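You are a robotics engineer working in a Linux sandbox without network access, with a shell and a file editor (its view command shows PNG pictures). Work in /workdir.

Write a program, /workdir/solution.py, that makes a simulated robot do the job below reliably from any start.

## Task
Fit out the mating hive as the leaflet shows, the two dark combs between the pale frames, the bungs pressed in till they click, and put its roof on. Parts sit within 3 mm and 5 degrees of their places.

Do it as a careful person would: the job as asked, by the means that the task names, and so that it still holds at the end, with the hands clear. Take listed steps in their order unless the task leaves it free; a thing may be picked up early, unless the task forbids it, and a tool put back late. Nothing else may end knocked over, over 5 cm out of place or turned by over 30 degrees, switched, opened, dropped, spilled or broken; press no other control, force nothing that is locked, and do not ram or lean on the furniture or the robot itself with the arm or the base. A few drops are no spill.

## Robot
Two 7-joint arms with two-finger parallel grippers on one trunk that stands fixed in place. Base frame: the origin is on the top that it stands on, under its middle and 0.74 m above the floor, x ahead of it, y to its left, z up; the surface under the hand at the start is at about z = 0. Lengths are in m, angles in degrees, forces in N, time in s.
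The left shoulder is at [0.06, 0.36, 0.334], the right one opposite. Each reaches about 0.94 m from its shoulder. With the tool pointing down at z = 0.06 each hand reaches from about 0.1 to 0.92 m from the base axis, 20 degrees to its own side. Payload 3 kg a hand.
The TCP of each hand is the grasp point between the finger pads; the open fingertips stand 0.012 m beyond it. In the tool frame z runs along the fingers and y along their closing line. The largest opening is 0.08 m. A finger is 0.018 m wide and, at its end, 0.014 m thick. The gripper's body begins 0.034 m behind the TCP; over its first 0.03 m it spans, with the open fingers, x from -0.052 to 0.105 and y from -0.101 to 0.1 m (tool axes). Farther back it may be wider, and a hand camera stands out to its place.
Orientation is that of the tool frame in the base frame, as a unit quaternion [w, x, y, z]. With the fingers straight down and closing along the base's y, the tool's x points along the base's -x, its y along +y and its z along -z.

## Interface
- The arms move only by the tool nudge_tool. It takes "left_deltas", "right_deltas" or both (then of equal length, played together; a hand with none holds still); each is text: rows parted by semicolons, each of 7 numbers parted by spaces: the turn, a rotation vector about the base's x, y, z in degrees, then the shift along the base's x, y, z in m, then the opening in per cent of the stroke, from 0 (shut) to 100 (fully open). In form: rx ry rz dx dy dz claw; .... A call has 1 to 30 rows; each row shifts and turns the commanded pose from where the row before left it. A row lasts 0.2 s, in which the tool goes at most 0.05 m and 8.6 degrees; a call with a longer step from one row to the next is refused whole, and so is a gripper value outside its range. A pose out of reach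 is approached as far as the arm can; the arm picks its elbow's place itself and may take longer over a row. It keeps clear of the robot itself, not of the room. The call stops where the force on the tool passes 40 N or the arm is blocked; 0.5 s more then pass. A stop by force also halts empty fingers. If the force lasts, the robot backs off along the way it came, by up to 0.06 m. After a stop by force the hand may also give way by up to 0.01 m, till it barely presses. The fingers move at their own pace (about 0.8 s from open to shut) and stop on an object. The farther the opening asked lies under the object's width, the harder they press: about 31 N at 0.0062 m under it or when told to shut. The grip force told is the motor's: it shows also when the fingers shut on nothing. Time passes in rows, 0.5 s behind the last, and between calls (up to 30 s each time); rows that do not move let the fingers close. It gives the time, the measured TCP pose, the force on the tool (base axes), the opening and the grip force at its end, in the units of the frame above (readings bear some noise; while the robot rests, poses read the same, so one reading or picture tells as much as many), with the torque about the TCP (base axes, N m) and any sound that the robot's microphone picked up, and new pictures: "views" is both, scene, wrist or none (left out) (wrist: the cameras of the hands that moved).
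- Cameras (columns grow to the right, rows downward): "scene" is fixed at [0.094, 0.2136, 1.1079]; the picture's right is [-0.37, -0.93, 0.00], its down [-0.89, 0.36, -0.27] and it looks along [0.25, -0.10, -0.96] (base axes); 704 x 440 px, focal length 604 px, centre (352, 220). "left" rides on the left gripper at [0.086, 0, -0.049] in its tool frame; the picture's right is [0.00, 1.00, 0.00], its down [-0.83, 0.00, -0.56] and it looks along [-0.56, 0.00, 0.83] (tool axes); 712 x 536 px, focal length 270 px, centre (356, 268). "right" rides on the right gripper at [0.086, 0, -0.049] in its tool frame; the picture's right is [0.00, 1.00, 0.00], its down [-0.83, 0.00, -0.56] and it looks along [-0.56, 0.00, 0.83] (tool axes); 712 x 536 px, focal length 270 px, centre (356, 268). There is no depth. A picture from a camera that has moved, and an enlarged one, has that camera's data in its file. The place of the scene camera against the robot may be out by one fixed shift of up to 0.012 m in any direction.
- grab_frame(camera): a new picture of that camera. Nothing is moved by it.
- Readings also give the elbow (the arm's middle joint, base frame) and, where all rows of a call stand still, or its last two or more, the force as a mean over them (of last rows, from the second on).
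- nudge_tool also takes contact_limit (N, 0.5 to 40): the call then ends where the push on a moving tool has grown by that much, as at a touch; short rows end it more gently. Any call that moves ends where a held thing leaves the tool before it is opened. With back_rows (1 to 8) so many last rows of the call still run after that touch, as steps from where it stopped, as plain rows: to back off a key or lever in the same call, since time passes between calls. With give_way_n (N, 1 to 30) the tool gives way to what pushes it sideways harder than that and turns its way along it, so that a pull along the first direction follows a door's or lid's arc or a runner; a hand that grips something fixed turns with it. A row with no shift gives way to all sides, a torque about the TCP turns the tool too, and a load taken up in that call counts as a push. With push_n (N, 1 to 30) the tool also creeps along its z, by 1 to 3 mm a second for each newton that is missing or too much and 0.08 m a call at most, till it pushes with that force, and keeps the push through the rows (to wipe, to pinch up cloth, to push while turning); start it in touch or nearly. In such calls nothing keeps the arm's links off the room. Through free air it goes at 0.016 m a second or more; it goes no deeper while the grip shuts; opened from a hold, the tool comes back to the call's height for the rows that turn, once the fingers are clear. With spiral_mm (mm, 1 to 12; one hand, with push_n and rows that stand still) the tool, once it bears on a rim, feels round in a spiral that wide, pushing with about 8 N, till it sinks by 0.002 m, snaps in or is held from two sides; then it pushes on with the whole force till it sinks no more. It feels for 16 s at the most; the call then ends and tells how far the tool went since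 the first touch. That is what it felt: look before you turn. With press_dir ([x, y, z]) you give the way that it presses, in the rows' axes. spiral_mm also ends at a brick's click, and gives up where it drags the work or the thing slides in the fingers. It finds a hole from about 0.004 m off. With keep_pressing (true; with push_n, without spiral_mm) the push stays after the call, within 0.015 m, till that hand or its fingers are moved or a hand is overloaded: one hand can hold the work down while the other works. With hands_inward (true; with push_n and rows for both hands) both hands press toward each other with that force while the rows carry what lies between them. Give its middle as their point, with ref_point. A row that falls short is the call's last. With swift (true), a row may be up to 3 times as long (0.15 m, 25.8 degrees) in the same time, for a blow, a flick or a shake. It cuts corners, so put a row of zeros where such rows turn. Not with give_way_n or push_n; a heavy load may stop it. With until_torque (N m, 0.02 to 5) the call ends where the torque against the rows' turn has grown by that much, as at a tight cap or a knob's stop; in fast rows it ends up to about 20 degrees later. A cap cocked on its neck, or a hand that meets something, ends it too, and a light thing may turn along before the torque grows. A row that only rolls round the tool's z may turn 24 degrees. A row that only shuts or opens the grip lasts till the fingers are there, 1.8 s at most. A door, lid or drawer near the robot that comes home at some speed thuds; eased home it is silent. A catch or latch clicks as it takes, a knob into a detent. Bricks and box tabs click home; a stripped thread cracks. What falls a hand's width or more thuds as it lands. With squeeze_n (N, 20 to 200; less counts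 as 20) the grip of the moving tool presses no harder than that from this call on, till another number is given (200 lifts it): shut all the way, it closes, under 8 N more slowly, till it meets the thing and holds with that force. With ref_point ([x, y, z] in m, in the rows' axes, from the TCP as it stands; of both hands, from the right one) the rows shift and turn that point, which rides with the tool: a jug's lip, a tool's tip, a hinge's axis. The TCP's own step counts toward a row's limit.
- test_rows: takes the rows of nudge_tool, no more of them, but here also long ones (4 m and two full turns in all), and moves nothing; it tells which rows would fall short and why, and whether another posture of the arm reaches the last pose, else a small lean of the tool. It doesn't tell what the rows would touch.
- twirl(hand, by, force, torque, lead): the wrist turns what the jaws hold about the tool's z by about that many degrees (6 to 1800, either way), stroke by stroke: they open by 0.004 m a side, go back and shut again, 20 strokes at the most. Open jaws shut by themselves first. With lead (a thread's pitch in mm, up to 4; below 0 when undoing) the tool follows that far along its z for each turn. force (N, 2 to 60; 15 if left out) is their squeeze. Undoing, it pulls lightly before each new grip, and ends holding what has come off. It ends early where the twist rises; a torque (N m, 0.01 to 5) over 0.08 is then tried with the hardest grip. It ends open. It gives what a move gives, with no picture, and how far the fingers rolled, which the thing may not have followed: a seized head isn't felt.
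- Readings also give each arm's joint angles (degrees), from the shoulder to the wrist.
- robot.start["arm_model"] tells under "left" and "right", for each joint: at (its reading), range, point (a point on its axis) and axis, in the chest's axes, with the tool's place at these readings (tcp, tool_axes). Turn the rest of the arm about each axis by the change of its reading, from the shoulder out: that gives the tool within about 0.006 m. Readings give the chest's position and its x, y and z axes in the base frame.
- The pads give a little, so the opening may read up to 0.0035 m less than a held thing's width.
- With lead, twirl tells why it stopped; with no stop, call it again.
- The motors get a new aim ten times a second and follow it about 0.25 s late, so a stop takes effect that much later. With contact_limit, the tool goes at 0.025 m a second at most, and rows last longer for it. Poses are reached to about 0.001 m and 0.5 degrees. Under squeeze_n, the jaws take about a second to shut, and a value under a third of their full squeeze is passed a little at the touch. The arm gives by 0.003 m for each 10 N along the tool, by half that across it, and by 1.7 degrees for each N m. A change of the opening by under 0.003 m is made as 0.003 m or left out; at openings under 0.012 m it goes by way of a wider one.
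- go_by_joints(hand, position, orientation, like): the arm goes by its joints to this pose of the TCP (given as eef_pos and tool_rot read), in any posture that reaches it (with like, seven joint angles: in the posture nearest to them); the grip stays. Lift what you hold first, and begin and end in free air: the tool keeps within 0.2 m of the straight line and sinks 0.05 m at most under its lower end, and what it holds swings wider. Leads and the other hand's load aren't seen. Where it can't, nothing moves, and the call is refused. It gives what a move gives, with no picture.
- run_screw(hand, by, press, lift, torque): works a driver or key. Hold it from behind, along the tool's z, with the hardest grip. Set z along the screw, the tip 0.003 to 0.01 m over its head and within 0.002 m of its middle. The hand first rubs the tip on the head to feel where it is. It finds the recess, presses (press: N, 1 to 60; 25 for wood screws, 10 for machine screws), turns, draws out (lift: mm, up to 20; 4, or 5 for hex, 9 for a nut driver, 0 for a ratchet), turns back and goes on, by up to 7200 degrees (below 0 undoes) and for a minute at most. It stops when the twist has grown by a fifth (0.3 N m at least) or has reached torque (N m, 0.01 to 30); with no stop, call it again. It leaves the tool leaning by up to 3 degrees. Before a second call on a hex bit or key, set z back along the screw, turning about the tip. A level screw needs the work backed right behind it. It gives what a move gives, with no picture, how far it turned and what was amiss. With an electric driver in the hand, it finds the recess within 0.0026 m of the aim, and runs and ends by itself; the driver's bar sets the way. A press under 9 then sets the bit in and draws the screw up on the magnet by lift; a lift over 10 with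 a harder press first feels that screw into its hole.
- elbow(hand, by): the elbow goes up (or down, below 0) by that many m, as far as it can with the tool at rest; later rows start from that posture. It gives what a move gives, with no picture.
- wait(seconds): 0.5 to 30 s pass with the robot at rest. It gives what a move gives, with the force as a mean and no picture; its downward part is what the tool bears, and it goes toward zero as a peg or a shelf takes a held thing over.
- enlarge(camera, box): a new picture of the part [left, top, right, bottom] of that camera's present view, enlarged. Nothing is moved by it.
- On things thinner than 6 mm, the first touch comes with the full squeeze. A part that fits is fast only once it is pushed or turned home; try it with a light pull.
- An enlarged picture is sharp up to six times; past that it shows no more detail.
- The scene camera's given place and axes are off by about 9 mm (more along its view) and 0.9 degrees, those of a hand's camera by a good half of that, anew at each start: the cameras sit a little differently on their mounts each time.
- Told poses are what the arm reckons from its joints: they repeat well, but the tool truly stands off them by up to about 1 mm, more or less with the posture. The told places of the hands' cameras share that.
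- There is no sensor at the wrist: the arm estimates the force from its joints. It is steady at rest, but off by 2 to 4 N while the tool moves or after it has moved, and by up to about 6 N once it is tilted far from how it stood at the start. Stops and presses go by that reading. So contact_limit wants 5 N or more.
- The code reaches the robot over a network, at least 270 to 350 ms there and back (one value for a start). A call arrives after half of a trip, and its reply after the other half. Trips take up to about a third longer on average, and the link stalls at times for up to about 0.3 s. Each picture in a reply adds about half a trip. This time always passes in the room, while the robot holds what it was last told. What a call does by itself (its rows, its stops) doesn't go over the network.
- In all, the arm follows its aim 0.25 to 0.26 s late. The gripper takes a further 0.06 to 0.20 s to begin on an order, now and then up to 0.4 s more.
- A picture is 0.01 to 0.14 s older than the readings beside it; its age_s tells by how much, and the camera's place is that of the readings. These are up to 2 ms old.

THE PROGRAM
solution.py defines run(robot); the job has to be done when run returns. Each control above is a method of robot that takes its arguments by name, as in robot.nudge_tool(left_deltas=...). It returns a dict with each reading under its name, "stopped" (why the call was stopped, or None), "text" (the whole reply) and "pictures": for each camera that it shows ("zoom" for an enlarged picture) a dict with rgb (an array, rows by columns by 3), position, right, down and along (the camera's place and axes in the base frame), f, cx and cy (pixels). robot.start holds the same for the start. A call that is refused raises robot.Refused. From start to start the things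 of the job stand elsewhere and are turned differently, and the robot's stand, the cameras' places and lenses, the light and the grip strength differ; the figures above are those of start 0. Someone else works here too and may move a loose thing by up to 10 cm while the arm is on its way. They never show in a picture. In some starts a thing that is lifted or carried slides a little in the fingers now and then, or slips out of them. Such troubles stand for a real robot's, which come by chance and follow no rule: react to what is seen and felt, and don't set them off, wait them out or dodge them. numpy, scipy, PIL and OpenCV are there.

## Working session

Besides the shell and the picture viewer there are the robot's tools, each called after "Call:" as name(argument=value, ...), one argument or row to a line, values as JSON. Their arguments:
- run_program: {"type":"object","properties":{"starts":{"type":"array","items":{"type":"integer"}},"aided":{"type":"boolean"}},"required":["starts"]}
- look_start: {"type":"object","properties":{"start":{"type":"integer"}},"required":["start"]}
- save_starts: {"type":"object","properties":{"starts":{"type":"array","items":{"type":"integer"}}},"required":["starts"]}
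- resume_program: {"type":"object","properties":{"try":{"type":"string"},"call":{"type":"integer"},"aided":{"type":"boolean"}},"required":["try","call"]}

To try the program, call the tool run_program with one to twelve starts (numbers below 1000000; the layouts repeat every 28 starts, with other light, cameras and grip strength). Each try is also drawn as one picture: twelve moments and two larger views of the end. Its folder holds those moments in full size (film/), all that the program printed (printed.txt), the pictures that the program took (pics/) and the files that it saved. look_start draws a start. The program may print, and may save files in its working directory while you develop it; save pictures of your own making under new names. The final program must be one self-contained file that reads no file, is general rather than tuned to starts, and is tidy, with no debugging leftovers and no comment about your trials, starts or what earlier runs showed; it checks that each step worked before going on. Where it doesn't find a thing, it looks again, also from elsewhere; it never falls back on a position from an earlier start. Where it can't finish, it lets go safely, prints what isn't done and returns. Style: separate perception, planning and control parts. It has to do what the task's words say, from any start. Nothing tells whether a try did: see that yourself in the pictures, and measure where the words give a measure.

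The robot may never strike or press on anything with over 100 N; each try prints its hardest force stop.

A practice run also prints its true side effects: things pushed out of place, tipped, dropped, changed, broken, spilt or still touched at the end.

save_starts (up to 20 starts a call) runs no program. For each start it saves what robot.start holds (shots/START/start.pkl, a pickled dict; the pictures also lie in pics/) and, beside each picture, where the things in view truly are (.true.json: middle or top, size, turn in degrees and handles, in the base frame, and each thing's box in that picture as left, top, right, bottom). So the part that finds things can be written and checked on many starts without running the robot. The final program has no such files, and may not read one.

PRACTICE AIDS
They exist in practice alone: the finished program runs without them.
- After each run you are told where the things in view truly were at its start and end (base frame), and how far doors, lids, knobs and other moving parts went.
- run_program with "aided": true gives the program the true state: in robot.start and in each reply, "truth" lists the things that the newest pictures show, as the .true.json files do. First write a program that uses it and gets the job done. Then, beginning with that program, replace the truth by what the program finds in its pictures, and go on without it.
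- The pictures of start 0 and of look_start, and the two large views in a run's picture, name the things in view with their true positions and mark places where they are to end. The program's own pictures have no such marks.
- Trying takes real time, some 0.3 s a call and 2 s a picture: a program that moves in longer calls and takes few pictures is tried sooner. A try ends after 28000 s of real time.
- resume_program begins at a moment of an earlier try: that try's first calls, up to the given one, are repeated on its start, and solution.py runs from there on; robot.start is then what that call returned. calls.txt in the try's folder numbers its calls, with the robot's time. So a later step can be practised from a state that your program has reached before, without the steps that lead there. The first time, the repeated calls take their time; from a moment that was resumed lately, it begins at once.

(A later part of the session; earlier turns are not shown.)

```bash
cd /workdir; cat src/e_arm.py src/f_planner.py
```

```text
# =====================================================================================
# Planning
# =====================================================================================

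class Arm:
    """The kinematics of one arm. Joint angles are given as the robot reads them."""

    UPPER = np.array([0.0825, 0, 0.316])
    FORE = np.array([-0.0825, 0, 0.384])
    WRIST = np.array([-0.088, 0, 0.207])
    RADII = np.array([0.1, 0.083, 0.062, 0.062, 0.062, 0.062, 0.06, 0.06, 0.062, 0.062, 0.058, 0.058, 0.055,
                      0.06, 0.052, 0.052])
    TRUNK = slice(0, 8)
    LIMB = slice(6, None)
    STRAIN_LIMIT = 7.0
    ROLLS = np.radians(np.arange(-207.0, 118.0, 2.0))

    def __init__(self, model, chest):
        self.shoulder = np.array(model["point"][0]) + chest
        self.limits = np.array(model["range"])
        mirror = np.sign(model["axis"][0][2])
        self.signs = np.array([mirror, 1, mirror, 1, mirror, 1, mirror])

    def links(self, joints):
        """The orientations of the seven links, for one posture or many."""
        angles = np.radians(np.asarray(joints) * self.signs)
        return list(itertools.accumulate((about(axis, angles[..., i]) for i, axis in enumerate("zyzyzyz")), np.matmul))

    def tool(self, joints):
        links = self.links(joints)
        pose = np.tile(np.eye(4), np.shape(joints)[:-1] + (1, 1))
        pose[..., :3, 3] = self.shoulder + links[2] @ self.UPPER + links[3] @ self.FORE + links[5] @ self.WRIST
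        pose[..., :3, :3] = links[6]
        return pose

    def spheres(self, joints):
        """Centres of the spheres (of RADII) that cover the arm from its foot to its wrist."""
        links = self.links(joints)
        elbow = self.shoulder + links[2] @ self.UPPER
        wrist, shoulder = elbow + links[3] @ self.FORE, self.shoulder + 0 * elbow
        side = self.signs[0] * links[4][..., 1]
        return np.stack([shoulder - [0, 0, 0.3], shoulder - [0, 0, 0.2], shoulder - [0, 0, 0.11],
                         shoulder + 0.07 * links[1][..., 1], shoulder - 0.07 * links[1][..., 1],
                         shoulder + 0.1 * links[1][..., 2], shoulder + 0.19 * links[1][..., 2],
                         shoulder + 0.27 * links[1][..., 2], elbow + 0.055 * links[3][..., 1],
                         elbow - 0.055 * links[3][..., 1], wrist - 0.28 * links[3][..., 2],
                         wrist - 0.19 * links[3][..., 2], wrist - 0.1 * links[3][..., 2] + 0.06 * side, wrist,
                         wrist + 0.07 * side, wrist + links[5] @ [-0.088, 0, -0.03]], axis=-2)

    def follow(self, joints, poses):
        """The postures that track poses with the least joint motion, as the arm does, from several first postures."""
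        path = []
        for pose in poses:
            for _ in range(2):
                links = self.links(joints)
                upper, fore, wrist = links[2] @ self.UPPER, links[3] @ self.FORE, links[5] @ self.WRIST
                levers = np.stack([upper + fore + wrist] * 3 + [fore + wrist, wrist, wrist, 0 * wrist], axis=1)
                axes = np.stack([link[..., 1 if i % 2 else 2] for i, link in enumerate(links)], axis=1)
                jacobian = np.concatenate([np.cross(axes, levers), axes], axis=2) * self.signs[:, None]
                twist = Rotation.from_matrix(pose[:3, :3] @ links[6].transpose(0, 2, 1)).as_rotvec()
                error = np.hstack([pose[:3, 3] - self.shoulder - levers[:, 0], twist])[..., None]
                damped = jacobian.transpose(0, 2, 1) @ jacobian + 1e-5 * np.eye(6)
                joints = joints + np.degrees(jacobian @ np.linalg.solve(damped, error))[..., 0]
            path.append(joints)
        return np.stack(path, axis=1)

    def postures(self, tool):
        """All postures within the joints' ranges that put the tool at a pose."""
        roll = np.tile(self.ROLLS * self.signs[6], 2)
        hand = tool[:3, :3] @ about("z", -roll)
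        back = (self.shoulder - tool[:3, 3]) @ hand + self.WRIST
        upper, fore = np.linalg.norm(self.UPPER), np.linalg.norm(self.FORE)
        straight = np.arctan2(self.UPPER[0], self.UPPER[2]) - np.arctan2(self.FORE[0], self.FORE[2])
        with np.errstate(invalid="ignore", divide="ignore"):
            bend = straight + np.arccos(((back ** 2).sum(1) - upper ** 2 - fore ** 2) / (2 * upper * fore))
            seen = -(about("y", -bend) @ self.UPPER + self.FORE)
            twist = np.arcsin(-back[:, 1] / seen[:, 0])
        twist[len(self.ROLLS):] = np.pi - twist[len(self.ROLLS):]
        nod = np.arctan2(seen[:, 0] * np.cos(twist), seen[:, 2]) - np.arctan2(back[:, 0], back[:, 2])
        top = hand @ about("y", -nod) @ about("z", -twist) @ about("y", -bend)
        lean = np.arccos(np.clip(top[:, 2, 2], -1, 1))
        solutions = [np.stack([np.arctan2(s * top[:, 1, 2], s * top[:, 0, 2]), s * lean,
                               np.arctan2(s * top[:, 2, 1], -s * top[:, 2, 0]), bend, twist, nod, roll], axis=1)
                     for s in (1, -1)]
        joints = np.degrees(np.vstack(solutions)) * self.signs
        middle = self.limits.mean(1)
        joints = middle + wrap(joints - middle)
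        return joints[((joints > self.limits[:, 0]) & (joints < self.limits[:, 1])).all(1)]

    def strain(self, joints):
        """How awkward postures are: near a joint's end, the elbow swung or low, the wrist flipped."""
        room = np.minimum(joints - self.limits[:, 0], self.limits[:, 1] - joints)
        room[..., 3] = np.minimum(2.5 * room[..., 3], 1.5 * (joints[..., 3] - 35))
        links = self.links(joints)
        elbow_height = (links[2] @ self.UPPER)[..., 2]
        return (12 * np.exp(-np.maximum(room, -50) / 8).sum(-1) + 2 * links[3][..., 2, 1] ** 2
                + (joints[..., 2] / 100) ** 2 + (joints[..., 4] / 100) ** 2
                + 30 * np.maximum(0.15 - elbow_height, 0) + np.maximum(20 - joints[..., 5], 0) / 10)

    def easy_postures(self, tool, count=8):
        """The easiest postures for a pose that differ well from each other."""
        joints = self.postures(tool)
        strain = self.strain(joints)
        chosen = []
        for index in np.argsort(strain)[:(strain < self.STRAIN_LIMIT).sum()]:
            if len(chosen) < count and all(np.abs(joints[index] - other).max() > 15 for other in chosen):
                chosen.append(joints[index])
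        return np.array(chosen).reshape(-1, 7)


@dataclass
class Grasp:
    hold: Hold
    tool: np.ndarray  # the tool's pose in the thing's frame
    cost: float

    @property
    def opening(self):
        return (self.hold.width + self.hold.spare) * MM


@dataclass
class Stroke:
    """A straight way of the tool between free air and a thing."""
    path: np.ndarray  # the postures from the contact to the entry
    rest: np.ndarray  # the other arm's posture meanwhile
    entry: np.ndarray
    contact: np.ndarray
    cost: float


@dataclass
class Meeting:
    """The other hand takes a thing over."""
    grasp: Grasp
    arrive: Stroke = None
    leave: Stroke = None


@dataclass
class Slide:
    """One hand presses on a thing and moves it over the table."""
    hand: object
    stroke: Stroke
    motion: np.ndarray
    cost: float


@dataclass
class Transfer:
    """One hand takes a thing and sets it down at a target."""
    hand: object
    grasp: Grasp
    pick: Stroke = None  # None if the hand has it already
    place: Stroke = None
    target: np.ndarray = None
    cost: float = 0.0
    meeting: Meeting = None
    final: bool = False  # whether the target is the part's seat


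def tool_down(position, yaw, tilt=0.0):
    """The fingers down; a tilt above 0 lifts the camera's side."""
    return shift(*position) @ turn("z", yaw) @ turn("y", 180 + tilt)


def tool_for_view(mount, target, yaw, pitch, distance):
    """The tool pose that aims its camera at a point, pitched from straight down toward the yaw."""
    tool = tool_down((0, 0, 0), yaw, np.degrees(np.arccos(mount[2, 2])) - pitch)
    return shift(*(target - apply(tool @ mount, [0, 0, distance]))) @ tool


def grasps(holds, pose, tilts=(0, 15, -15, 30, -30, 38, 45)):
    """The ways to pinch a thing from above, where its closing line lies about level."""
    for hold, flip, tilt in itertools.product(holds, (0, 180), tilts):
        closing = pose[:3, :3] @ turn("z", hold.axis)[:3, 0]
        if abs(closing[2]) < 0.3:
            point = apply(pose, np.array(hold.point) * MM)
            reach = (12 * np.cos(np.radians(tilt)) + 9 * np.sin(np.radians(abs(tilt)))) * MM
            point[2] = max(point[2] - hold.depth * MM, 0.7 * MM) + reach
            tool = tool_down(point, heading(closing) - 90 + flip, tilt)
            yield Grasp(hold, inverse(pose) @ tool, hold.cost + (tilt / 22) ** 2 + (tilt < 0) * 0.3)


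def release_height(part, grasp):
    """How far over its seat the fingers have to let a part go."""
    tips = finger_boxes(grasp.opening).at(part.seat @ grasp.tool).corners()[:, 2].min()
    return max(part.finger_floor * MM - tips, 0.0)


def sphere_gap(boxes, centres, radii):
    distances = boxes.distance(centres.reshape(-1, 3)).reshape(centres.shape[:-1])
    return (distances - radii).min()


def shortest_path(nodes, passable):
    """The indices of the shortest chain of postures from the first to the second, or None."""
    queue, settled = [(0.0, [0])], set()
    while queue:
        _, path = heapq.heappop(queue)
        here = path[-1]
        if here in settled or here and not passable(path[-2], here):
            continue
        if here == 1:
            return path
        settled.add(here)
        for onward in set(range(len(nodes))) - settled:
            length = np.abs(np.diff(nodes[path + [onward, 1]], axis=0)).max(1).sum()
            heapq.heappush(queue, (length + 30 * len(path), path + [onward]))
    return None


class Planner:
    """Finds postures, ways and grasps that keep clear of the things and of the robot itself."""

    CARRY_HEIGHT = 0.27
    EASY = 6.5  # the cost of a transfer up to which no detour is sought

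    def __init__(self, scene, hands):
        self.scene, self.hands = scene, hands
        self.random = np.random.default_rng(0)
        self.failures = []  # hands and contacts of the strokes that went wrong in the present step

    def other(self, hand):
        return next(other for other in self.hands if other is not hand)

    # ----- clearance

    def arm_clearance(self, hand, postures, body, obstacles, rest):
        """The least gap of an arm to the things, and of it and its hand to the robot."""
        other = self.other(hand)
        mine, theirs = hand.arm.spheres(postures), other.arm.spheres(rest)
        my_hand, their_hand = body.along(hand.arm.tool(postures)), other.body.at(other.arm.tool(rest))
        radii, limb, trunk = Arm.RADII, Arm.LIMB, Arm.TRUNK
        between = np.linalg.norm(mine[:, :, None] - theirs, axis=3) - radii[:, None] - radii
        own = min(sphere_gap(body, apply(inverse(tool), centres[trunk]), radii[trunk])
                  for tool, centres in zip(hand.arm.tool(postures), mine))
        return min(sphere_gap(Boxes.join([obstacles, their_hand]), mine[:, limb], radii[limb]), between.min(), own,
                   sphere_gap(my_hand, theirs, radii), my_hand.clearance(their_hand))

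    def stroke(self, hand, way, opening, obstacles, rests=None):
        """The easiest postures for a way of the tool, given from the contact back to the entry, or None."""
        contact, entry = way[-2:]
        poses = way[:1] + [pose for a, b in zip(way, way[1:]) for pose in line(a, b, step=0.025)]
        fingers = finger_boxes(opening).along(poses).clearance(obstacles)
        palm = PALM.along(poses).clearance(obstacles)
        first = hand.arm.easy_postures(way[0]) if fingers > 0 and palm > 2 * MM else []
        if not len(first):
            return None
        paths = hand.arm.follow(first, poses)
        strains = hand.arm.strain(paths).max(1) + np.maximum(np.ptp(paths, axis=1).max(1) - 40, 0) / 15
        tightness = 3 * np.exp(-palm / 0.005) + np.exp(-fingers / 0.002)
        tightness += 1.5 * sum(who is hand and close(failed, contact, 0.04, 20) for who, failed in self.failures)
        rests = rests or (self.rest(self.other(hand)), self.rest(self.other(hand), contact))
        best = None
        for index in np.argsort(strains)[:(strains < Arm.STRAIN_LIMIT).sum()]:
            for effort, rest in enumerate(rests):
                cost = strains[index] + tightness + effort
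                if best is None or cost + 0.4 < best.cost:
                    room = self.arm_clearance(hand, paths[index], hand_boxes(opening), obstacles, rest)
                    cost += 4 * np.exp(-room / 0.012)
                    if room > 5 * MM and (best is None or cost < best.cost):
                        best = Stroke(paths[index], rest, entry, contact, cost)
        return best

    # ----- ways through free air

    def rest(self, hand, work=None):
        """A posture in which an idle arm is out of the way; with work, its shoulder turns its slim side there."""
        side, shoulder = hand.side, hand.arm.shoulder
        offset = [0.32, side * max(side * (self.scene.centre[1] - shoulder[1]) + 0.45, 0.0), 0.08]
        if work is None:
            return hand.arm.easy_postures(tool_down(shoulder + offset, heading(offset)))[0]
        inward = np.clip(-0.65 * side * heading(work[:3, 3] - shoulder), -10, 60)
        return np.array([inward, -20, -inward - max(abs(heading(offset)), 35), 115, 0, 80, 0])

    def posture(self, hand, tools):
        """The easiest clear posture for any of several tool poses, and that pose."""
        obstacles, rest = self.scene.obstacles([hand.load]), self.other(hand).joints
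        options = [(hand.arm.strain(joints) + np.abs(joints - hand.joints).max() / 150, joints, tool)
                   for tool in tools if hand.body.at(tool).clearance(obstacles) >= 0.025
                   for joints in hand.arm.easy_postures(tool, 3)]
        for _, joints, tool in sorted(options, key=lambda option: option[0]):
            if self.arm_clearance(hand, joints[None], hand.body, obstacles, rest) > 0.025:
                return joints, tool
        raise Trouble(f"the {hand.name} arm has no clear posture there")

    def viewpoint(self, hand, target, yaws, pitches, distances):
        """The easiest posture and tool pose among some ways of looking at a point."""
        return self.posture(hand, [tool_for_view(hand.mount, np.array(target), *way)
                                   for way in itertools.product(yaws, pitches, distances)])

    def leg_clearance(self, hand, start, end, obstacles):
        """The least gap on the straight way in joint space."""
        postures = np.linspace(start, end, 3 + int(np.abs(end - start).max() / 4))
        tools = hand.arm.tool(postures)
        places = tools[:, :3, 3]
        if (np.linalg.norm(places - np.linspace(places[0], places[-1], len(places)), axis=1).max() > 0.16
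                or places[:, 2].min() < min(places[0, 2], places[-1, 2]) - 0.035):
< truncated lines 300-308 >
...-0.1, 0, 0.1), (0, 0.15, 0.02), (0, -0.15, 0.02),
                   (0, 0.15, 0.12), (0, -0.15, 0.12), (0.05, 0.1, 0.05), (0.05, -0.1, 0.05)]
        beside = [hand.arm.follow(end[None], line(tool, shift(*offset) @ tool, step=0.05))[0, -1]
                  for end, tool in zip(ends, hand.arm.tool(ends)) for offset in offsets]
        yield beside + [ends.mean(0)] + ([] if self.scene.centre is None else [self.rest(hand)])
        for _ in range(3):
            shares = np.clip(self.random.uniform(-0.5, 1.5, (40, 1)), 0, 1)
            scatter = self.random.uniform(5, 25, (40, 1)) * self.random.standard_normal((40, 7))
            yield ends[0] + shares * (ends[1] - ends[0]) + scatter

    def route(self, hand, goal):
        """Postures by which an arm gets to a goal."""
        obstacles, nodes = self.scene.obstacles([hand.load]), [np.array(hand.joints), goal]

        @lru_cache(None)
        def room(one, two):
            return self.leg_clearance(hand, nodes[one], nodes[two], obstacles)

        def passable(one, two):
            tightest = min(room(one, one), room(two, two))
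            return room(one, two) >= min(0.023, tightest - 0.2 * abs(tightest) - 0.5 * MM)

        for vias in self.vias(hand, np.array(nodes)) if room(1, 1) > MM else ():
            if passable(0, 1):
                return [goal]
            nodes += [via for via in vias if hand.arm.strain(via) < 1.5 * Arm.STRAIN_LIMIT
                      and self.leg_clearance(hand, via, via, obstacles) > 0.015]
            path = shortest_path(np.array(nodes), passable)
            if path:
                return [nodes[index] for index in path[1:]]
        raise OutOfReach(f"the {hand.name} arm has no clear way")

    # ----- taking and setting down

    def reach(self, hand, way, least_rise, opening, obstacles):
        """A stroke that ends in a way, from the height for carrying or, where the robot is in its own way, lower."""
        for penalty, rise in enumerate((max(self.CARRY_HEIGHT - way[-1][2, 3], least_rise), least_rise)):
            stroke = self.stroke(hand, way + [raised(way[-1], rise)], opening, obstacles)
            if stroke:
                stroke.cost += 2 * penalty
                return stroke
        return None

    def pick(self, hand, thing, grasp):
        contact = thing.pose @ grasp.tool
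        if (finger_boxes((grasp.hold.width + 2) * MM).at(contact).clearance(thing.boxes) < 0
                or PALM.at(contact).clearance(thing.boxes) < 3 * MM):
            return None
        return self.reach(hand, [contact], 0.12, grasp.opening, self.scene.obstacles([thing]))

    def place(self, hand, thing, grasp, targets):
        """The best stroke that sets a held thing down at one of the targets, and that target."""
        obstacles, options = self.scene.obstacles([thing]), []
        for target in targets:
            way = [raised(target @ grasp.tool, release_height(thing, grasp))]
            rise = max((HIVE_RIM + 20) * MM - target[2, 3], 0.08)
            if thing.standoff and target[2, 2] > 0.9:
                over = raised(way[0], thing.stops[0] * MM)
                way, rise = way + [over, shift(*-thing.standoff * MM * target[:3, 0]) @ over], 0.01
            stroke = self.reach(hand, way, rise, (grasp.hold.width + 1) * MM, obstacles)
            options += [(stroke, target)] if stroke else []
        return min(options, key=lambda option: option[0].cost, default=(None, None))

    def openers(self, thing, holds):
        """Transfers that so far have only a hand and a grasp."""
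        return [Transfer(hand, grasp, cost=grasp.cost) for grasp in grasps(holds, thing.pose) for hand in self.hands]

    def with_picks(self, thing, plans):
        """Those of some transfers whose hands can take the thing, the easiest first."""
        strokes = [(plan, self.pick(plan.hand, thing, plan.grasp)) for plan in plans]
        return sorted((replace(plan, pick=stroke, cost=plan.cost + stroke.cost) for plan, stroke in strokes if stroke),
                      key=lambda plan: plan.cost)

    def with_place(self, thing, plan, targets):
        place, target = self.place(plan.hand, thing, plan.grasp, targets)
        return place and replace(plan, place=place, target=target, cost=plan.cost + place.cost)

    def complete(self, thing, plans, targets):
        """The best of some transfers, given easiest first, that can go on to one of the targets, or None."""
        best = None
        for plan in plans:
            if best and plan.cost + 0.3 > best.cost:
                break
            best = min(filter(None, (best, self.with_place(thing, plan, targets))), key=lambda p: p.cost, default=None)
        return best

    def to_seat(self, part):
        """The easiest way to bring a part from where it is, maybe in a hand, to its seat, or None."""
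        held = [Transfer(hand, hand.grasp) for hand in self.hands if hand.load is part]
        plans = held or self.openers(part, [hold for hold in part.holds if hold.fits])
        if part.shape is not GATE or held and held[0].grasp.hold is KNOB:
            plan = self.complete(part, held or self.with_picks(part, plans), self.scene.seats(part))
            return plan and replace(plan, final=True)
        plans = self.with_hand_overs(part, plans, (2 if held else 8) * MM)
        for plan in (plans if held else self.with_picks(part, plans))[:6]:
            meeting = self.meeting(plan.hand, plan.grasp, plan.meeting.grasp)
            if meeting:
                return replace(plan, meeting=meeting, final=True)
        return None

    # ----- the gate lies flat, so one hand lifts it by its edges and the other takes the knob

    def with_hand_overs(self, gate, plans, least_gap):
        """Those of some transfers that leave room for the other hand to take the knob and go on to the seat."""
        seat = self.scene.seats(gate)[0]
        knobs = [knob for knob in grasps([KNOB], seat, tilts=(0, -5, -10, -15)) if knob.tool[0, 0] < 0]
        ends = list(filter(None, (self.with_place(gate, Transfer(hand, knob), [seat])
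                                  for hand in self.hands for knob in knobs)))
        results = []
        for plan in plans:
            giver = hand_boxes(plan.grasp.opening).at(plan.grasp.tool)
            rooms = [(giver.clearance(hand_boxes(end.grasp.opening).at(end.grasp.tool)), end)
                     for end in ends if end.hand is not plan.hand]
            options = [(0.5 * end.cost + 3 * np.exp(-room / 0.008), end) for room, end in rooms if room > least_gap]
            if options:
                cost, end = min(options, key=lambda option: option[0])
                results.append(replace(plan, place=end.place, target=seat, cost=plan.cost + cost,
                                       meeting=Meeting(end.grasp)))
        return results

    def meeting(self, giver, edges, knob):
        """Where and how the two hands meet in free air."""
        taker, obstacles, best = self.other(giver), self.scene.obstacles(), None
        middle = np.clip(self.scene.hive.pose[1, 3], -0.05, 0.05)
        for x, lean, swing in itertools.product((0.42, 0.5), (45, 30, 60), (0, -30, 30)):
            pose = shift(x, middle, 0.3) @ turn("z", swing - 90 * taker.side) @ turn("y", -lean)
            pose = pose @ turn("z", 180 * (edges.tool[0, 2] > 0))
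            give, take = pose @ edges.tool, pose @ knob.tool
            held = giver.arm.easy_postures(give, 1)
            arrive = len(held) and self.stroke(taker, [take, take @ shift(z=-0.08)], knob.opening, obstacles, [held[0]])
            leave = arrive and self.stroke(giver, [give, give @ shift(z=-0.08)], edges.opening, obstacles,
                                           [arrive.path[0]])
            if leave and (best is None or arrive.cost + leave.cost < best.arrive.cost + best.leave.cost):
                best = Meeting(knob, arrive, leave)
                if arrive.cost + leave.cost < 3:
                    break
        return best

    # ----- making room

    def next_move(self, part):
        """The thing to move next for fitting a part, and the way: straight to the seat if that is easy enough."""
        direct = self.to_seat(part)
        if part.pose is not None and (direct is None or direct.cost > self.EASY):
            limit = min(direct.cost - 2, self.EASY + 1.5) if direct else np.inf
            detour = self.slide(part, limit) or self.relay(part, part, limit)
            if detour and (direct is None or detour.cost < direct.cost):
                return part, detour
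            for thing in self.neighbours(part) if direct is None else ():
                relay = self.helps(part, thing, None) and self.relay(thing, part, np.inf)
                if relay:
                    return thing, relay
        if direct is None:
            raise DeadEnd(f"there is no way to take the {part.name} to its seat")
        return part, direct

    def neighbours(self, part):
        """The other parts that stand on the table near a part, the nearest first."""
        loose = [other for other in self.scene.known(self.scene.fitted + [part])
                 if other in self.scene.parts and other.stands_alone]
        gaps = [(other.boxes.clearance(part.boxes, 0.15), other) for other in loose]
        return [other for distance, other in sorted(gaps, key=lambda entry: entry[0]) if distance < 0.12]

    def helps(self, part, moved, spot):
        """Whether a part can be taken, or slid free, once another thing stands at a spot."""
        with moved.imagined_at(spot):
            return bool(self.to_seat(part) or self.slide(part, np.inf))

    def outreach(self, pose):
        """How far a place lies from the nearer arm's foot."""
        return min(np.linalg.norm((pose[:3, 3] - hand.arm.shoulder)[:2]) for hand in self.hands)

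    def slide(self, part, limit):
        """A way to slide a flat part to where bringing it to its seat costs less than the limit, or None."""
        presses = self.presses(part)
        if not presses:
            return None
        plans = self.openers(part, part.holds)
        plans = (self.with_hand_overs(part, plans, 12 * MM) if part.shape is GATE
                 else filter(None, (self.with_place(part, plan, self.scene.seats(part)) for plan in plans)))
        plans = sorted(plans, key=lambda plan: plan.cost)[:40]
        obstacles, options = self.scene.obstacles([part], table=False), []
        needed = min(part.boxes.clearance(obstacles) - 0.5 * MM, 6 * MM)
        for distance, way in itertools.product((0.03, 0.05, 0.075, 0.1, 0.14, 0.19), range(0, 360, 15)):
            motion = shift(*distance * turn("z", way)[:3, 0])
            end = motion @ part.pose
            if part.shape.boxes.along(line(part.pose, end, 0.01)).clearance(obstacles) > needed:
                rooms = [hand_boxes(plan.grasp.opening).at(end @ plan.grasp.tool).clearance(obstacles) for plan in plans]
                roomy = sorted(((plan.cost + 10 * np.exp(-room / 0.01), plan) for room, plan in zip(rooms, plans)
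                                if room > 7 * MM), key=lambda entry: entry[0])
                effort = 8 * distance + 30 * max(0.3 - self.outreach(end), 0)
                options += [(effort + roomy[0][0], effort, motion, [plan for _, plan in roomy[:6]])] if roomy else []
        rated = []
        for _, effort, motion, plans in sorted(options, key=lambda option: option[0])[:40]:
            with part.imagined_at(motion @ part.pose):
                rated += [(effort + plan.cost, motion) for plan in self.with_picks(part, plans)[:1] if plan.cost < limit]
        slides = (self.press_and_slide(part, presses, motion) for _, motion in sorted(rated, key=lambda r: r[0])[:12])
        return next(filter(None, slides), None)

    def presses(self, part):
        """The easiest ways to set the shut fingertips on a part, as slides that go nowhere yet."""
        obstacles, slides = self.scene.obstacles([part]), []
        for (rank, pad), yaw, tilt in itertools.product(enumerate(part.pads), range(0, 360, 30), (0, 25)):
            contact = raised(tool_down(apply(part.pose, np.array(pad) * MM), yaw, tilt), (13.5 + tilt / 15) * MM)
            for hand in self.hands if hand_boxes(0).at(raised(contact, 6 * MM)).clearance(part.boxes) > 0 else ():
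                stroke = self.stroke(hand, [contact, raised(contact, 0.12)], 0.0, obstacles)
                slides += [Slide(hand, stroke, np.eye(4), stroke.cost + 0.6 * min(rank, 1) + tilt / 20)] if stroke else []
        return sorted(slides, key=lambda slide: slide.cost)[:16]

    def press_and_slide(self, part, presses, motion):
        obstacles, slides = self.scene.obstacles([part]), []
        for press in presses:
            contact = press.stroke.contact
            way = [raised(motion @ contact, 0.12), motion @ contact, contact, raised(contact, 0.12)]
            stroke = self.stroke(press.hand, way, 0.0, obstacles)
            slides += [Slide(press.hand, stroke, motion, stroke.cost + press.cost)] if stroke else []
        return min(slides, key=lambda slide: slide.cost, default=None)

    def free_spots(self, shape, near, without=()):
        """Places on the table where a shape can stand and be taken up again, the best first."""
        obstacles, hive = self.scene.obstacles(without, table=False), self.scene.hive.pose
        tall = Boxes.join(other.boxes for other in self.scene.known(without) if other.shape is not BUNG)
        front, spots = apply(hive, [-0.1, 0, 0]), []
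        for x, y, yaw in itertools.product(np.arange(0.2, 0.68, 0.04), np.arange(-0.56, 0.6, 0.04), (0, 90)):
            spot = shift(x, self.scene.centre[1] + y, 0) @ turn("z", yaw)
            boxes, outreach = shape.boxes.at(spot), self.outreach(spot)
            if outreach > 0.24 and np.linalg.norm(spot[:3, 3] - front) > 0.22 and boxes.clearance(obstacles) > 0.02:
                spots.append((3 * np.exp(-boxes.clearance(tall, 0.1) / 0.04) + 12 * max(0.34 - outreach, 0)
                              + np.linalg.norm(spot[:3, 3] - near), spot))
        return [spot for _, spot in sorted(spots, key=lambda entry: entry[0])]

    def relay(self, moved, part, limit):
        """A way to set a thing down on a free spot from which it can be fitted, and which frees a part; or None."""
        picks = self.with_picks(moved, self.openers(moved, moved.holds)) if moved.stands_alone else []
        tries = 3
        for spot in self.free_spots(moved.shape, moved.middle, [moved])[:30] if picks else ():
            plan = self.complete(moved, picks[:12], [spot, spot @ turn("z", 180)])
            with moved.imagined_at(spot):
                onward = plan and self.to_seat(moved)
            if onward and onward.cost < min(limit, self.EASY + 1.5):
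                if moved is part or self.helps(part, moved, spot):
                    return plan
                tries -= 1
                if not tries:
                    break
        return None
```

```bash
cd /workdir; sed -n 180,202p src/f_planner.py; cat src/g_control.py
```

```text
        return self.posture(hand, [tool_for_view(hand.mount, np.array(target), *way)
                                   for way in itertools.product(yaws, pitches, distances)])

    def leg_clearance(self, hand, start, end, obstacles):
        """The least gap on the straight way in joint space."""
        postures = np.linspace(start, end, 3 + int(np.abs(end - start).max() / 4))
        tools = hand.arm.tool(postures)
        places = tools[:, :3, 3]
        if (np.linalg.norm(places - np.linspace(places[0], places[-1], len(places)), axis=1).max() > 0.16
                or places[:, 2].min() < min(places[0, 2], places[-1, 2]) - 0.035):
            return -1.0
        room = hand.body.along(tools).clearance(obstacles)
        if room < 0:
            return room
        return min(room, self.arm_clearance(hand, postures, hand.body, obstacles, self.other(hand).joints))

    def vias(self, hand, ends):
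        """Postures to pass through: first some beside the ends of a way, then batches of random ones."""
        offsets = [(0, 0, 0.08), (0, 0, 0.18), (0.1, 0, 0.1), (-0.1, 0, 0.1), (0, 0.15, 0.02), (0, -0.15, 0.02),
                   (0, 0.15, 0.12), (0, -0.15, 0.12), (0.05, 0.1, 0.05), (0.05, -0.1, 0.05)]
        beside = [hand.arm.follow(end[None], line(tool, shift(*offset) @ tool, step=0.05))[0, -1]
                  for end, tool in zip(ends, hand.arm.tool(ends)) for offset in offsets]
        yield beside + [ends.mean(0)] + ([] if self.scene.centre is None else [self.rest(hand)])
# =====================================================================================
# Control
# =====================================================================================

class Link:
    """The robot's interface and its latest reply."""

    def __init__(self, robot):
        self.robot, self.reply = robot, robot.start
        self.clicks = 0

    def call(self, control, **arguments):
        try:
            reply = getattr(self.robot, control)(**arguments)
        except self.robot.Refused as refusal:
            raise Trouble(f"{control} was refused: {refusal}") from None
        self.clicks += any(sound in str(reply.get("heard")) for sound in ("click", "snap"))
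        self.reply = {**self.reply, **reply}
        return self.reply


class Hand:
    """One arm with its gripper and camera."""

    STROKE = 0.08

    def __init__(self, link, name):
        self.link, self.name = link, name
        self.arm = Arm(link.reply["arm_model"][name], np.array(link.reply["chest position"]))
        self.side = np.sign(self.arm.shoulder[1])
        self.camera, self.mount = Camera(), inverse(self.tool) @ camera_pose(link.reply["pictures"][name])
        self.aim, self.opening = self.tool, self.STROKE
        self.load = self.grasp = self.origin = None  # what it holds, how, and where that lay
        self.stroke = None  # the straight way that the tool is on

    def _reading(self, name):
        return np.array(self.link.reply[f"{self.name}_{name}"])

    @property
    def tool(self):
        pose = shift(*self._reading("eef_pos"))
        pose[:3, :3] = Rotation.from_quat(np.roll(self._reading("tool_rot"), -1)).as_matrix()
        return pose

    @property
    def joints(self):
        return self._reading("joint angles")

    @property
    def width(self):
        return float(self._reading("grip_width"))

    @property
    def force(self):
        return self._reading("force")

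    @property
    def body(self):
        """The hand and what it holds, in the tool frame."""
        held = [self.load.shape.boxes.at(inverse(self.grasp.tool))] if self.load else []
        return Boxes.join([hand_boxes(self.width)] + held)

    @property
    def load_pose(self):
        return self.tool @ inverse(self.grasp.tool)

    @property
    def holds_on(self):
        return abs(self.width - self.grasp.hold.width * MM + MM) < 4 * MM

    def go(self, posture, tool=None):
        """Go to a posture by the joints."""
        tool = self.arm.tool(posture) if tool is None else tool
        reply = self.link.call("go_by_joints", hand=self.name, position=tool[:3, 3].tolist(), like=posture.tolist(),
                               orientation=np.roll(Rotation.from_matrix(tool[:3, :3]).as_quat(), 1).tolist())
        arrived = not reply["stopped"] and gap(tool, self.tool)[0] < 0.01
        self.aim = tool if arrived else self.tool
        self.check_load()
        if not arrived:
            raise Trouble(f"the {self.name} arm didn't arrive: {reply['stopped']}")

    def play(self, poses, **options):
        """Move through poses, one a row. Returns why it stopped early, or None."""
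        for first in range(0, len(poses), 30):
            way = [self.aim] + poses[first:first + 30]
            rows = [(*rotation_between(a, b), *(b - a)[:3, 3], 100 * self.opening / self.STROKE)
                    for a, b in zip(way, way[1:])]
            text = "; ".join(" ".join(f"{value:.6f}" for value in row) for row in rows)
            reply = self.link.call("nudge_tool", **{f"{self.name}_deltas": text}, views="none", **options)
            self.aim = way[-1]
            if reply["stopped"] or "out of reach" in reply["text"]:
                fine = [pose for a, b in zip(way, way[1:]) for pose in line(a, b, step=0.25 * MM)]
                self.aim = min(fine, key=lambda pose: np.linalg.norm((pose - self.tool)[:3, 3]))
            self.check_load()
            if reply["stopped"]:
                return reply["stopped"]
            if "out of reach" in reply["text"]:
                raise OutOfReach(f"the {self.name} hand can't reach its aim")
        return None

    def move(self, pose, step=0.03):
        """Move straight through free air."""
        reason = self.play(line(self.aim, pose, step, angle=6.0))
        if reason:
            raise Trouble(f"the {self.name} hand was stopped: {reason}")
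        if gap(self.aim, self.tool)[0] > 1.5 * MM:
            self.aim = self.tool

    def feel(self, poses, force=6.0, step=0.004):
        """Move slowly through poses. Returns whether a touch ended the move."""
        way = [self.aim] + poses
        reason = self.play([pose for a, b in zip(way, way[1:]) for pose in line(a, b, step, 2.0)], contact_limit=force)
        return reason is not None

    def trimmed(self, pose):
        """The aim that brings the tool to a pose, given how far it now lags its aim."""
        aim = pose.copy()
        aim[:3, :3] = self.aim[:3, :3] @ self.tool[:3, :3].T @ pose[:3, :3]
        return shift(*(self.aim - self.tool)[:3, 3]) @ aim

    def set_opening(self, opening):
        self.opening = float(np.clip(opening, 0.0, self.STROKE))
        self.play([self.aim])

    def grip(self, thing, grasp):
        self.set_opening(0.0)
        self.grasp = grasp
        if not self.holds_on:
            self.set_opening(grasp.opening)
            raise Trouble(f"the {self.name} hand missed the {thing.name}")
        self.load, self.origin, thing.pose = thing, thing.pose, None

    def let_go(self, spare=None):
        self.load = None
        self.set_opening(self.grasp.opening if spare is None else self.grasp.hold.width * MM + spare)

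    def check_load(self):
        if self.load and not self.holds_on:
            thing = self.load
            self.let_go()
            raise Trouble(f"the {thing.name} slipped out of the {self.name} hand")

    def look(self, other):
        """A picture by this hand's camera."""
        picture = self.link.call("grab_frame", camera=self.name)["pictures"][self.name]
        return View(picture, self.camera, self._screens(other))

    def _screens(self, other):
        """The parts of the robot that can be in this camera's way."""
        own = Boxes.join([finger_boxes(self.width).grown(MM), Boxes.of([(-33, 26, -105, 105, -125, -34)])]).at(self.tool)
        centres = np.vstack([self.arm.spheres(self.joints)[Arm.TRUNK], other.arm.spheres(other.joints)])
        radii = np.r_[Arm.RADII[Arm.TRUNK], Arm.RADII]
        links = Boxes(centres, np.tile(np.eye(3), (len(radii), 1, 1)), np.outer(radii, np.ones(3)))
        return Boxes.join([own, links, hand_boxes(other.width).at(other.tool), Scene.POST, Scene.FEET])
```

```bash
cd /workdir; cat src/h_job.py
```

```text
class Job:
    """Carries out the leaflet's steps and checks each of them."""

    # Where to aim (mm from the measured seat) after each time that a part has caught on an edge.
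    OFFSETS = ((0, 0), (0, 0.8), (0, -0.8), (1, 0), (-1, 0), (0, 1.6), (0, -1.6), (2, 0), (-2, 0), (0, 0))

    def __init__(self, robot):
        self.link, self.scene = Link(robot), Scene()
        self.hands = [Hand(self.link, name) for name in HANDS]
        self.planner, self.watch = Planner(self.scene, self.hands), Watch(self.scene)
        self.attempts = []  # hands and contacts of the strokes begun in the present move

    # ----- getting about

    def travel(self, hand, posture, tool=None):
        if tool is not None or np.abs(hand.joints - posture).max() > 5:
            *vias, last = self.planner.route(hand, posture)
            for via in vias:
                hand.go(via)
            hand.go(last, tool)

    def make_way(self, hand, rest=None):
        """Send the other arm to its rest."""
        other = self.planner.other(hand)
        rest = self.planner.rest(other) if rest is None else rest
        try:
            self.travel(other, rest)
        except Trouble:
            self.travel(hand, self.planner.rest(hand))
            self.travel(other, rest)

    def approach(self, hand, stroke):
        self.attempts.append((hand, stroke.contact))
        self.make_way(hand, stroke.rest)
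        self.travel(hand, stroke.path[-1], stroke.entry)
        hand.stroke = stroke

    def withdraw(self, hand):
        """Leave the present stroke the way the tool came, gently at first."""
        if hand.stroke:
            stroke, hand.stroke = hand.stroke, None
            way = unit((stroke.entry - stroke.contact)[:3, 3])
            length = way @ (stroke.entry - hand.aim)[:3, 3]
            hand.move(shift(*way * min(length, 0.03)) @ hand.aim, step=0.008)
            hand.move(shift(*way * (way @ (stroke.entry - hand.aim)[:3, 3])) @ hand.aim)

    # ----- looking

    def look(self, hand):
        return hand.look(self.planner.other(hand))

    def look_at(self, hand, target, yaws=range(0, 360, 45), pitches=(0,), distances=(0.45,)):
        """A list with a picture of a point, empty if the arm can't get there."""
        try:
            self.travel(hand, *self.planner.viewpoint(hand, target, yaws, pitches, distances))
        except Trouble:
            return []
        return [self.look(hand)]

    def survey(self):
        """Find the hive, align both cameras on it, and find all other things."""
        views = []
        for x, y in ((0.34, 0.33), (0.45, 0.2), (0.4, 0.45)):
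            for hand in self.hands:
                views += self.look_at(hand, (x, y * hand.side, 0), (0,), distances=(0.58,))
            self.watch.first_sight_of_hive(views[-2:])
            if self.scene.hive.pose is not None:
                break
        else:
            raise Trouble("the hive is nowhere to be seen")
        for hand in self.hands:
            self.make_way(hand)
            middle = apply(self.scene.hive.pose, [0, 0, 0.08])
            toward = heading(middle - hand.arm.shoulder)
            for swing, pitches in ((-70, (15, 25, 5)), (0, (30, 40, 20)), (70, (20, 10, 30))):
                yaws = toward + swing * hand.side + np.array([0, -20, 20])
                views += self.look_at(hand, middle, yaws, pitches, (0.34, 0.42, 0.5))
            views += self.look_at(hand, middle + [0.22, 0.15 * hand.side, -0.08])
            own = [view for view in views if view.camera is hand.camera]
            self.scene.hive.pose = calibrate(hand.camera, own, self.scene.hive.pose)
        for thing in self.missing():
            self.watch.find(thing, views)

    def missing(self):
        return [thing for thing in self.scene.things
                if thing.pose is None and thing not in [hand.load for hand in self.hands]]

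    def look_for_missing(self):
        """Look at the table from more places until every thing is found."""
        views = []
        for x, y in ((0.15, 0.2), (0.15, -0.2), (-0.05, 0.35), (-0.05, -0.35), (0.2, 0.45), (0.2, -0.45), (0.25, 0)):
            if not self.missing():
                return
            target = shift(x, y)[:3, 3] + self.scene.centre
            hand = min(self.hands, key=lambda hand: np.linalg.norm(hand.arm.shoulder - target) + bool(hand.load))
            self.make_way(hand)
            views += self.look_at(hand, target, pitches=(0, 15), distances=(0.45, 0.55))
            for thing in self.missing() if views else ():
                self.watch.find(thing, views)

    def close_in(self, hand, thing, offset):
        """Bring the tool down to just over its place on a thing, watching for changes on the way."""
        planned = thing.pose
        for height in (None, 0.045):
            if height:
                hand.move(raised(thing.pose @ offset, height))
            view = self.look(hand)
            seen = self.watch.follow(thing, view)
            others = self.watch.notice_changes(view, [thing]) if not height else []
            if others or not seen or not close(planned, thing.pose, 0.008, 6):
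                raise Trouble(f"the {(others or [thing])[0].name} is not where it was")
        return thing.pose @ offset

    def measure_load(self, hand, view):
        pose = self.watch.free_pose(hand.load.shape, hand.load_pose, view, hand.tool, Watch.HELD)
        if pose is None:
            raise Trouble(f"the {hand.load.name} can't be made out in the {hand.name} hand")
        hand.grasp = replace(hand.grasp, tool=inverse(pose) @ hand.tool)

    # ----- moving things

    def take(self, thing, plan):
        hand = plan.hand
        hand.set_opening(plan.grasp.opening)
        self.approach(hand, plan.pick)
        contact = self.close_in(hand, thing, plan.grasp.tool)
        if hand.feel([hand.trimmed(raised(contact, 0.035)), hand.trimmed(contact)]):
            if gap(hand.tool, contact)[0] > 3 * MM:
                raise Trouble(f"the {hand.name} hand met something on the way to the {thing.name}")
            hand.move(raised(hand.tool, 0.5 * MM))
        hand.grip(thing, replace(plan.grasp, tool=inverse(thing.pose) @ hand.tool))
        self.withdraw(hand)

    def hand_over(self, plan):
        giver, taker, meeting = plan.hand, self.planner.other(plan.hand), plan.meeting
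        thing = giver.load
        taker.set_opening(meeting.grasp.opening)
        self.make_way(giver)
        self.travel(giver, meeting.arrive.rest, meeting.leave.contact)
        self.measure_load(giver, self.look(giver))
        self.travel(taker, meeting.arrive.path[-1], meeting.arrive.entry)
        taker.stroke, pose = meeting.arrive, giver.load_pose
        for standoff in (0.06, 0.03):
            taker.move(pose @ meeting.grasp.tool @ shift(z=-standoff))
            frame = upright_frame(thing.shape, pose)
            pose = self.watch.free_pose(thing.shape, pose, self.look(taker), frame, [(2, 2, 2, 1, 1, 1), Watch.LOOSE[0]])
            if pose is None:
                raise Trouble(f"the {taker.name} hand can't make out the {thing.name}")
        contact = taker.trimmed(pose @ meeting.grasp.tool)
        if taker.feel([contact @ shift(z=-0.025), contact]):
            raise Trouble(f"the {taker.name} hand met something on the way to the {thing.name}")
        taker.grip(thing, replace(meeting.grasp, tool=inverse(pose) @ taker.tool))
        giver.stroke, taker.stroke = meeting.leave, None
        giver.let_go()
        self.withdraw(giver)
        return taker

    def set_down(self, hand, stroke, target):
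        """Stand the held thing on the table."""
        thing = hand.load
        self.approach(hand, stroke)
        self.measure_load(hand, self.look(hand))
        goal = target @ hand.grasp.tool
        hand.move(raised(goal, (stroke.entry - stroke.contact)[2, 3]))
        hand.feel([raised(goal, 0.015)], step=0.01) or hand.feel([raised(goal, -3 * MM)], step=0.002)
        thing.pose = hand.load_pose
        hand.let_go()
        self.withdraw(hand)
        self.watch.follow(thing, self.look(hand))

    def slide(self, thing, plan):
        hand, start = plan.hand, thing.pose
        hand.set_opening(0.06)
        self.approach(hand, plan.stroke)
        contact = self.close_in(hand, thing, inverse(start) @ plan.stroke.contact)
        hand.set_opening(0.0)
        touched = hand.feel([raised(contact, 0.01)]) or hand.feel([raised(contact, -6 * MM)], 5.0, 0.002)
        if not touched or gap(hand.tool, contact)[0] > 6 * MM:
            raise Trouble(f"the {hand.name} hand didn't land on the {thing.name}")
        way = [hand.aim] * 3 + line(hand.aim, plan.motion @ hand.aim, 0.004, 2.0)
        reason = hand.play(way, push_n=10 if thing.shape is ROOF else 6)
        thing.pose = hand.tool @ inverse(contact) @ thing.pose
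        hand.move(raised(hand.aim, 0.02))
        self.withdraw(hand)
        hand.set_opening(0.06)
        if not self.watch.follow(thing, self.look(hand)) or reason:
            raise Trouble(f"sliding the {thing.name} didn't work")

    # ----- fitting

    def seat_in_view(self, part, seat, view, screens):
        """Where a view shows a seat, which is given by the scene; a bung's is in the crown board."""
        base = self.scene.crown if part.shape is BUNG else self.scene.hive
        pose = self.watch.steady_pose(base, view, screens)
        if pose is None:
            self.watch.notice_changes(view)
            raise Trouble(f"the {base.name} isn't seen where it was")
        nominal = self.scene.hive.pose @ base.seat if part.shape is BUNG else base.pose
        return min((pose @ turn("z", angle) @ inverse(nominal) @ seat for angle in (0, 180)),
                   key=lambda option: gap(option, seat)[0] + gap(option, seat)[1])

    def preview_seat(self, part, plan):
        """Measure a seat with the empty hand, for a part that will hide it."""
        plan.hand.set_opening(Hand.STROKE)
        self.approach(plan.hand, plan.place)
        plan.hand.stroke = None
        return self.seat_in_view(part, plan.target, self.look(plan.hand), Boxes.of([]))

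    def line_up(self, hand, seat, measured):
        """The aim that puts the held part on its seat, from a new picture."""
        part, view = hand.load, self.look(hand)
        self.measure_load(hand, view)
        if measured is None:
            measured = self.seat_in_view(part, seat, view, part.shape.bulk.at(hand.load_pose))
        return hand.trimmed(measured @ hand.grasp.tool)

    def insert(self, hand, stroke, seat, measured):
        """Lower the held part onto its seat, lining it up before each narrow place and after each snag."""
        part, stops = hand.load, [stop * MM for stop in hand.load.stops]
        self.approach(hand, stroke)
        goal = shift(*-part.standoff * MM * seat[:3, 0]) @ self.line_up(hand, seat, measured)
        hand.move(raised(goal, max((hand.aim - goal)[2, 3], stops[0])))
        hand.move(raised(goal, stops[0]), step=0.015)
        height, snags, offset = stops[0], list(self.OFFSETS), np.eye(4)
        while snags:
            goal, drop = offset @ self.line_up(hand, seat, measured), release_height(part, hand.grasp)
            onward = max([stop for stop in stops if stop < height] + [drop or -2 * MM])
            first = max(height - 0.022, onward)
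            try:
                touched = (hand.feel([raised(goal, height), raised(goal, first)], 8.0, 0.002)
                           or first > onward and hand.feel([raised(goal, onward)], 8.0))
            except OutOfReach:
                if (hand.tool - goal)[2, 3] > drop + 0.015:
                    raise
                return
            left = (hand.tool - goal)[2, 3]
            if left < drop + 4.3 * MM and (touched or onward not in stops):
                return
            height = onward
            if touched or onward not in stops:
                height = min(stop for stop in stops + [max(left + 0.006, stops[0])] if stop > left)
                offset = shift(*seat[:3, :2] @ snags.pop(0) * MM)
            hand.move(raised(hand.aim, height - (hand.aim - goal)[2, 3]), step=0.008)
        raise Trouble(f"the {part.name} doesn't go in")

    def press_home(self, hand, clicks):
        """Push down, harder each time, until a new click is heard. Returns whether it is."""
        for force in (24.0, 38.0):
            if self.link.clicks == clicks:
                hand.feel([raised(hand.tool, -(5 + 0.35 * force) * MM)], force, 1.5 * MM)
        return self.link.clicks > clicks

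    def press_with_fingertips(self, hand, bung, clicks):
        """Press on a bung that stands in its hole."""
        top = apply(bung.pose, bung.shape.middle * 2)
        hand.move(shift(*top - hand.aim[:3, 3] + [0, 0, 0.03]) @ hand.aim)
        hand.set_opening(0.0)
        hand.feel([raised(hand.aim, -0.022)])
        if not self.press_home(hand, clicks):
            raise Trouble(f"the {bung.name} doesn't click")

    def shake_down(self, hand, seat):
        """Nudge a frame to and fro between the opened fingers, in case it has landed beside its notches."""
        ways = [shift(*seat[:3, 1] * across * MM) @ hand.aim for across in (-1.5, 1.5, -2.3, 2.3, 0)]
        hand.play([pose for pose in ways for _ in range(2)])

    def sits_right(self, hand, part, seat, measured):
        """Measure a part that has been let go, and compare that with its seat."""
        view = self.look(hand)
        seat = self.seat_in_view(part, seat, view, Boxes.of([])) if part.shape is not ROOF else measured
        pose = self.watch.free_pose(part.shape, part.pose, view, upright_frame(part.shape, part.pose),
                                    [(1.5, 1.5, 1.5, 1, 1, 1), *Watch.LOOSE], [part])
        if pose is None:
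            return None
        part.pose, middle = pose, shift(*part.shape.middle)
        return close(pose @ middle, seat @ middle, 3 * MM, 5)

    def fit(self, part, plan):
        measured = self.preview_seat(part, plan) if part.shape in (CROWN, ROOF) else None
        if plan.pick:
            self.take(part, plan)
        hand, clicks = self.hand_over(plan) if plan.meeting else plan.hand, self.link.clicks
        self.insert(hand, plan.place, plan.target, measured)
        pressed = part.shape is not BUNG or self.press_home(hand, clicks)
        drop = release_height(part, hand.grasp)
        part.pose = raised(hand.load_pose, -drop)
        hand.let_go(2.5 * MM)
        if drop:
            self.shake_down(hand, plan.target)
        if not pressed:
            self.press_with_fingertips(hand, part, clicks)
        self.withdraw(hand)
        hand.set_opening(Hand.STROKE)
        verdict = self.sits_right(hand, part, plan.target, measured)
        if not verdict:
            self.travel(hand, *self.planner.viewpoint(hand, part.middle, range(0, 360, 45), (0, 15), (0.28, 0.35)))
            verdict = self.sits_right(hand, part, plan.target, measured)
        if not verdict:
            part.pose = None if verdict is None else part.pose
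            raise Trouble(f"the {part.name} doesn't sit right")
        part.pose = self.scene.hive.pose @ part.seat
        self.scene.fitted.append(part)

    # ----- the job

    def put_back(self, hand):
        """Set the held thing down where it lay; the gate, once it hangs by its knob, is laid on a free spot."""
        spots = [hand.origin]
        if hand.origin is None:
            spots = [spot @ turn("z", yaw) @ shift(-0.04, 0, 2 * MM) @ turn("y", 60) for yaw in (0, 180)
                     for spot in self.planner.free_spots(CROWN, hand.tool[:3, 3])[:10]]
        stroke, target = self.planner.place(hand, hand.load, hand.grasp, spots)
        if stroke is None:
            raise DeadEnd(f"there is no way to put the {hand.load.name} back")
        self.set_down(hand, stroke, target)

    def advance(self, part, keep_hold):
        """Make the next move toward fitting a part."""
        for hand in self.hands:
            self.withdraw(hand)
        for hand in self.hands:
            if hand.load and (hand.load is not part or part.shape in (CROWN, ROOF) or not keep_hold):
                self.put_back(hand)
        self.look_for_missing()
        if part in self.missing():
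            raise DeadEnd(f"the {part.name} isn't found")
        thing, plan = self.planner.next_move(part)
        if isinstance(plan, Slide):
            self.slide(thing, plan)
        elif plan.final:
            self.fit(part, plan)
        else:
            self.take(thing, plan)
            self.set_down(plan.hand, plan.place, plan.target)

    def do_step(self, part):
        """Fit one part, planning anew after each trouble and looking for the part anew after a dead end."""
        tries_in_hand, dead_ends, self.planner.failures = 0, 0, []
        for _ in range(14):
            if part in self.scene.fitted or dead_ends == 3:
                break
            tries_in_hand = tries_in_hand + 1 if any(hand.load for hand in self.hands) else 0
            self.attempts = []
            try:
                self.advance(part, keep_hold=tries_in_hand <= 3)
            except DeadEnd as trouble:
                print(f"{part.name}: {trouble}")
                part.pose, tries_in_hand, dead_ends = None, 3, dead_ends + 1
            except Trouble as trouble:
                print(f"{part.name}: {trouble}")
                self.planner.failures += self.attempts[-1:] * (4 if isinstance(trouble, OutOfReach) else 1)
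        if part not in self.scene.fitted:
            raise Trouble(f"the {part.name} could not be fitted")

    def stand_clear(self):
        """Empty both hands and take them to their rests."""
        for action, hand in itertools.product((self.withdraw, self.put_back, self.make_way), self.hands):
            try:
                if action != self.put_back or hand.load:
                    action(hand)
            except Trouble as trouble:
                print(f"{hand.name} hand: {trouble}")

    def run(self):
        try:
            self.survey()
            for part in self.scene.parts:
                self.do_step(part)
        except Trouble as trouble:
            print(f"Stopped: {trouble}.")
        if self.scene.centre is not None:
            self.stand_clear()
        undone = [part.name for part in self.scene.parts if part not in self.scene.fitted]
        print(f"Not done: {', '.join(undone)}." if undone else "The hive is fitted out.")


def run(robot):
    Job(robot).run()
```

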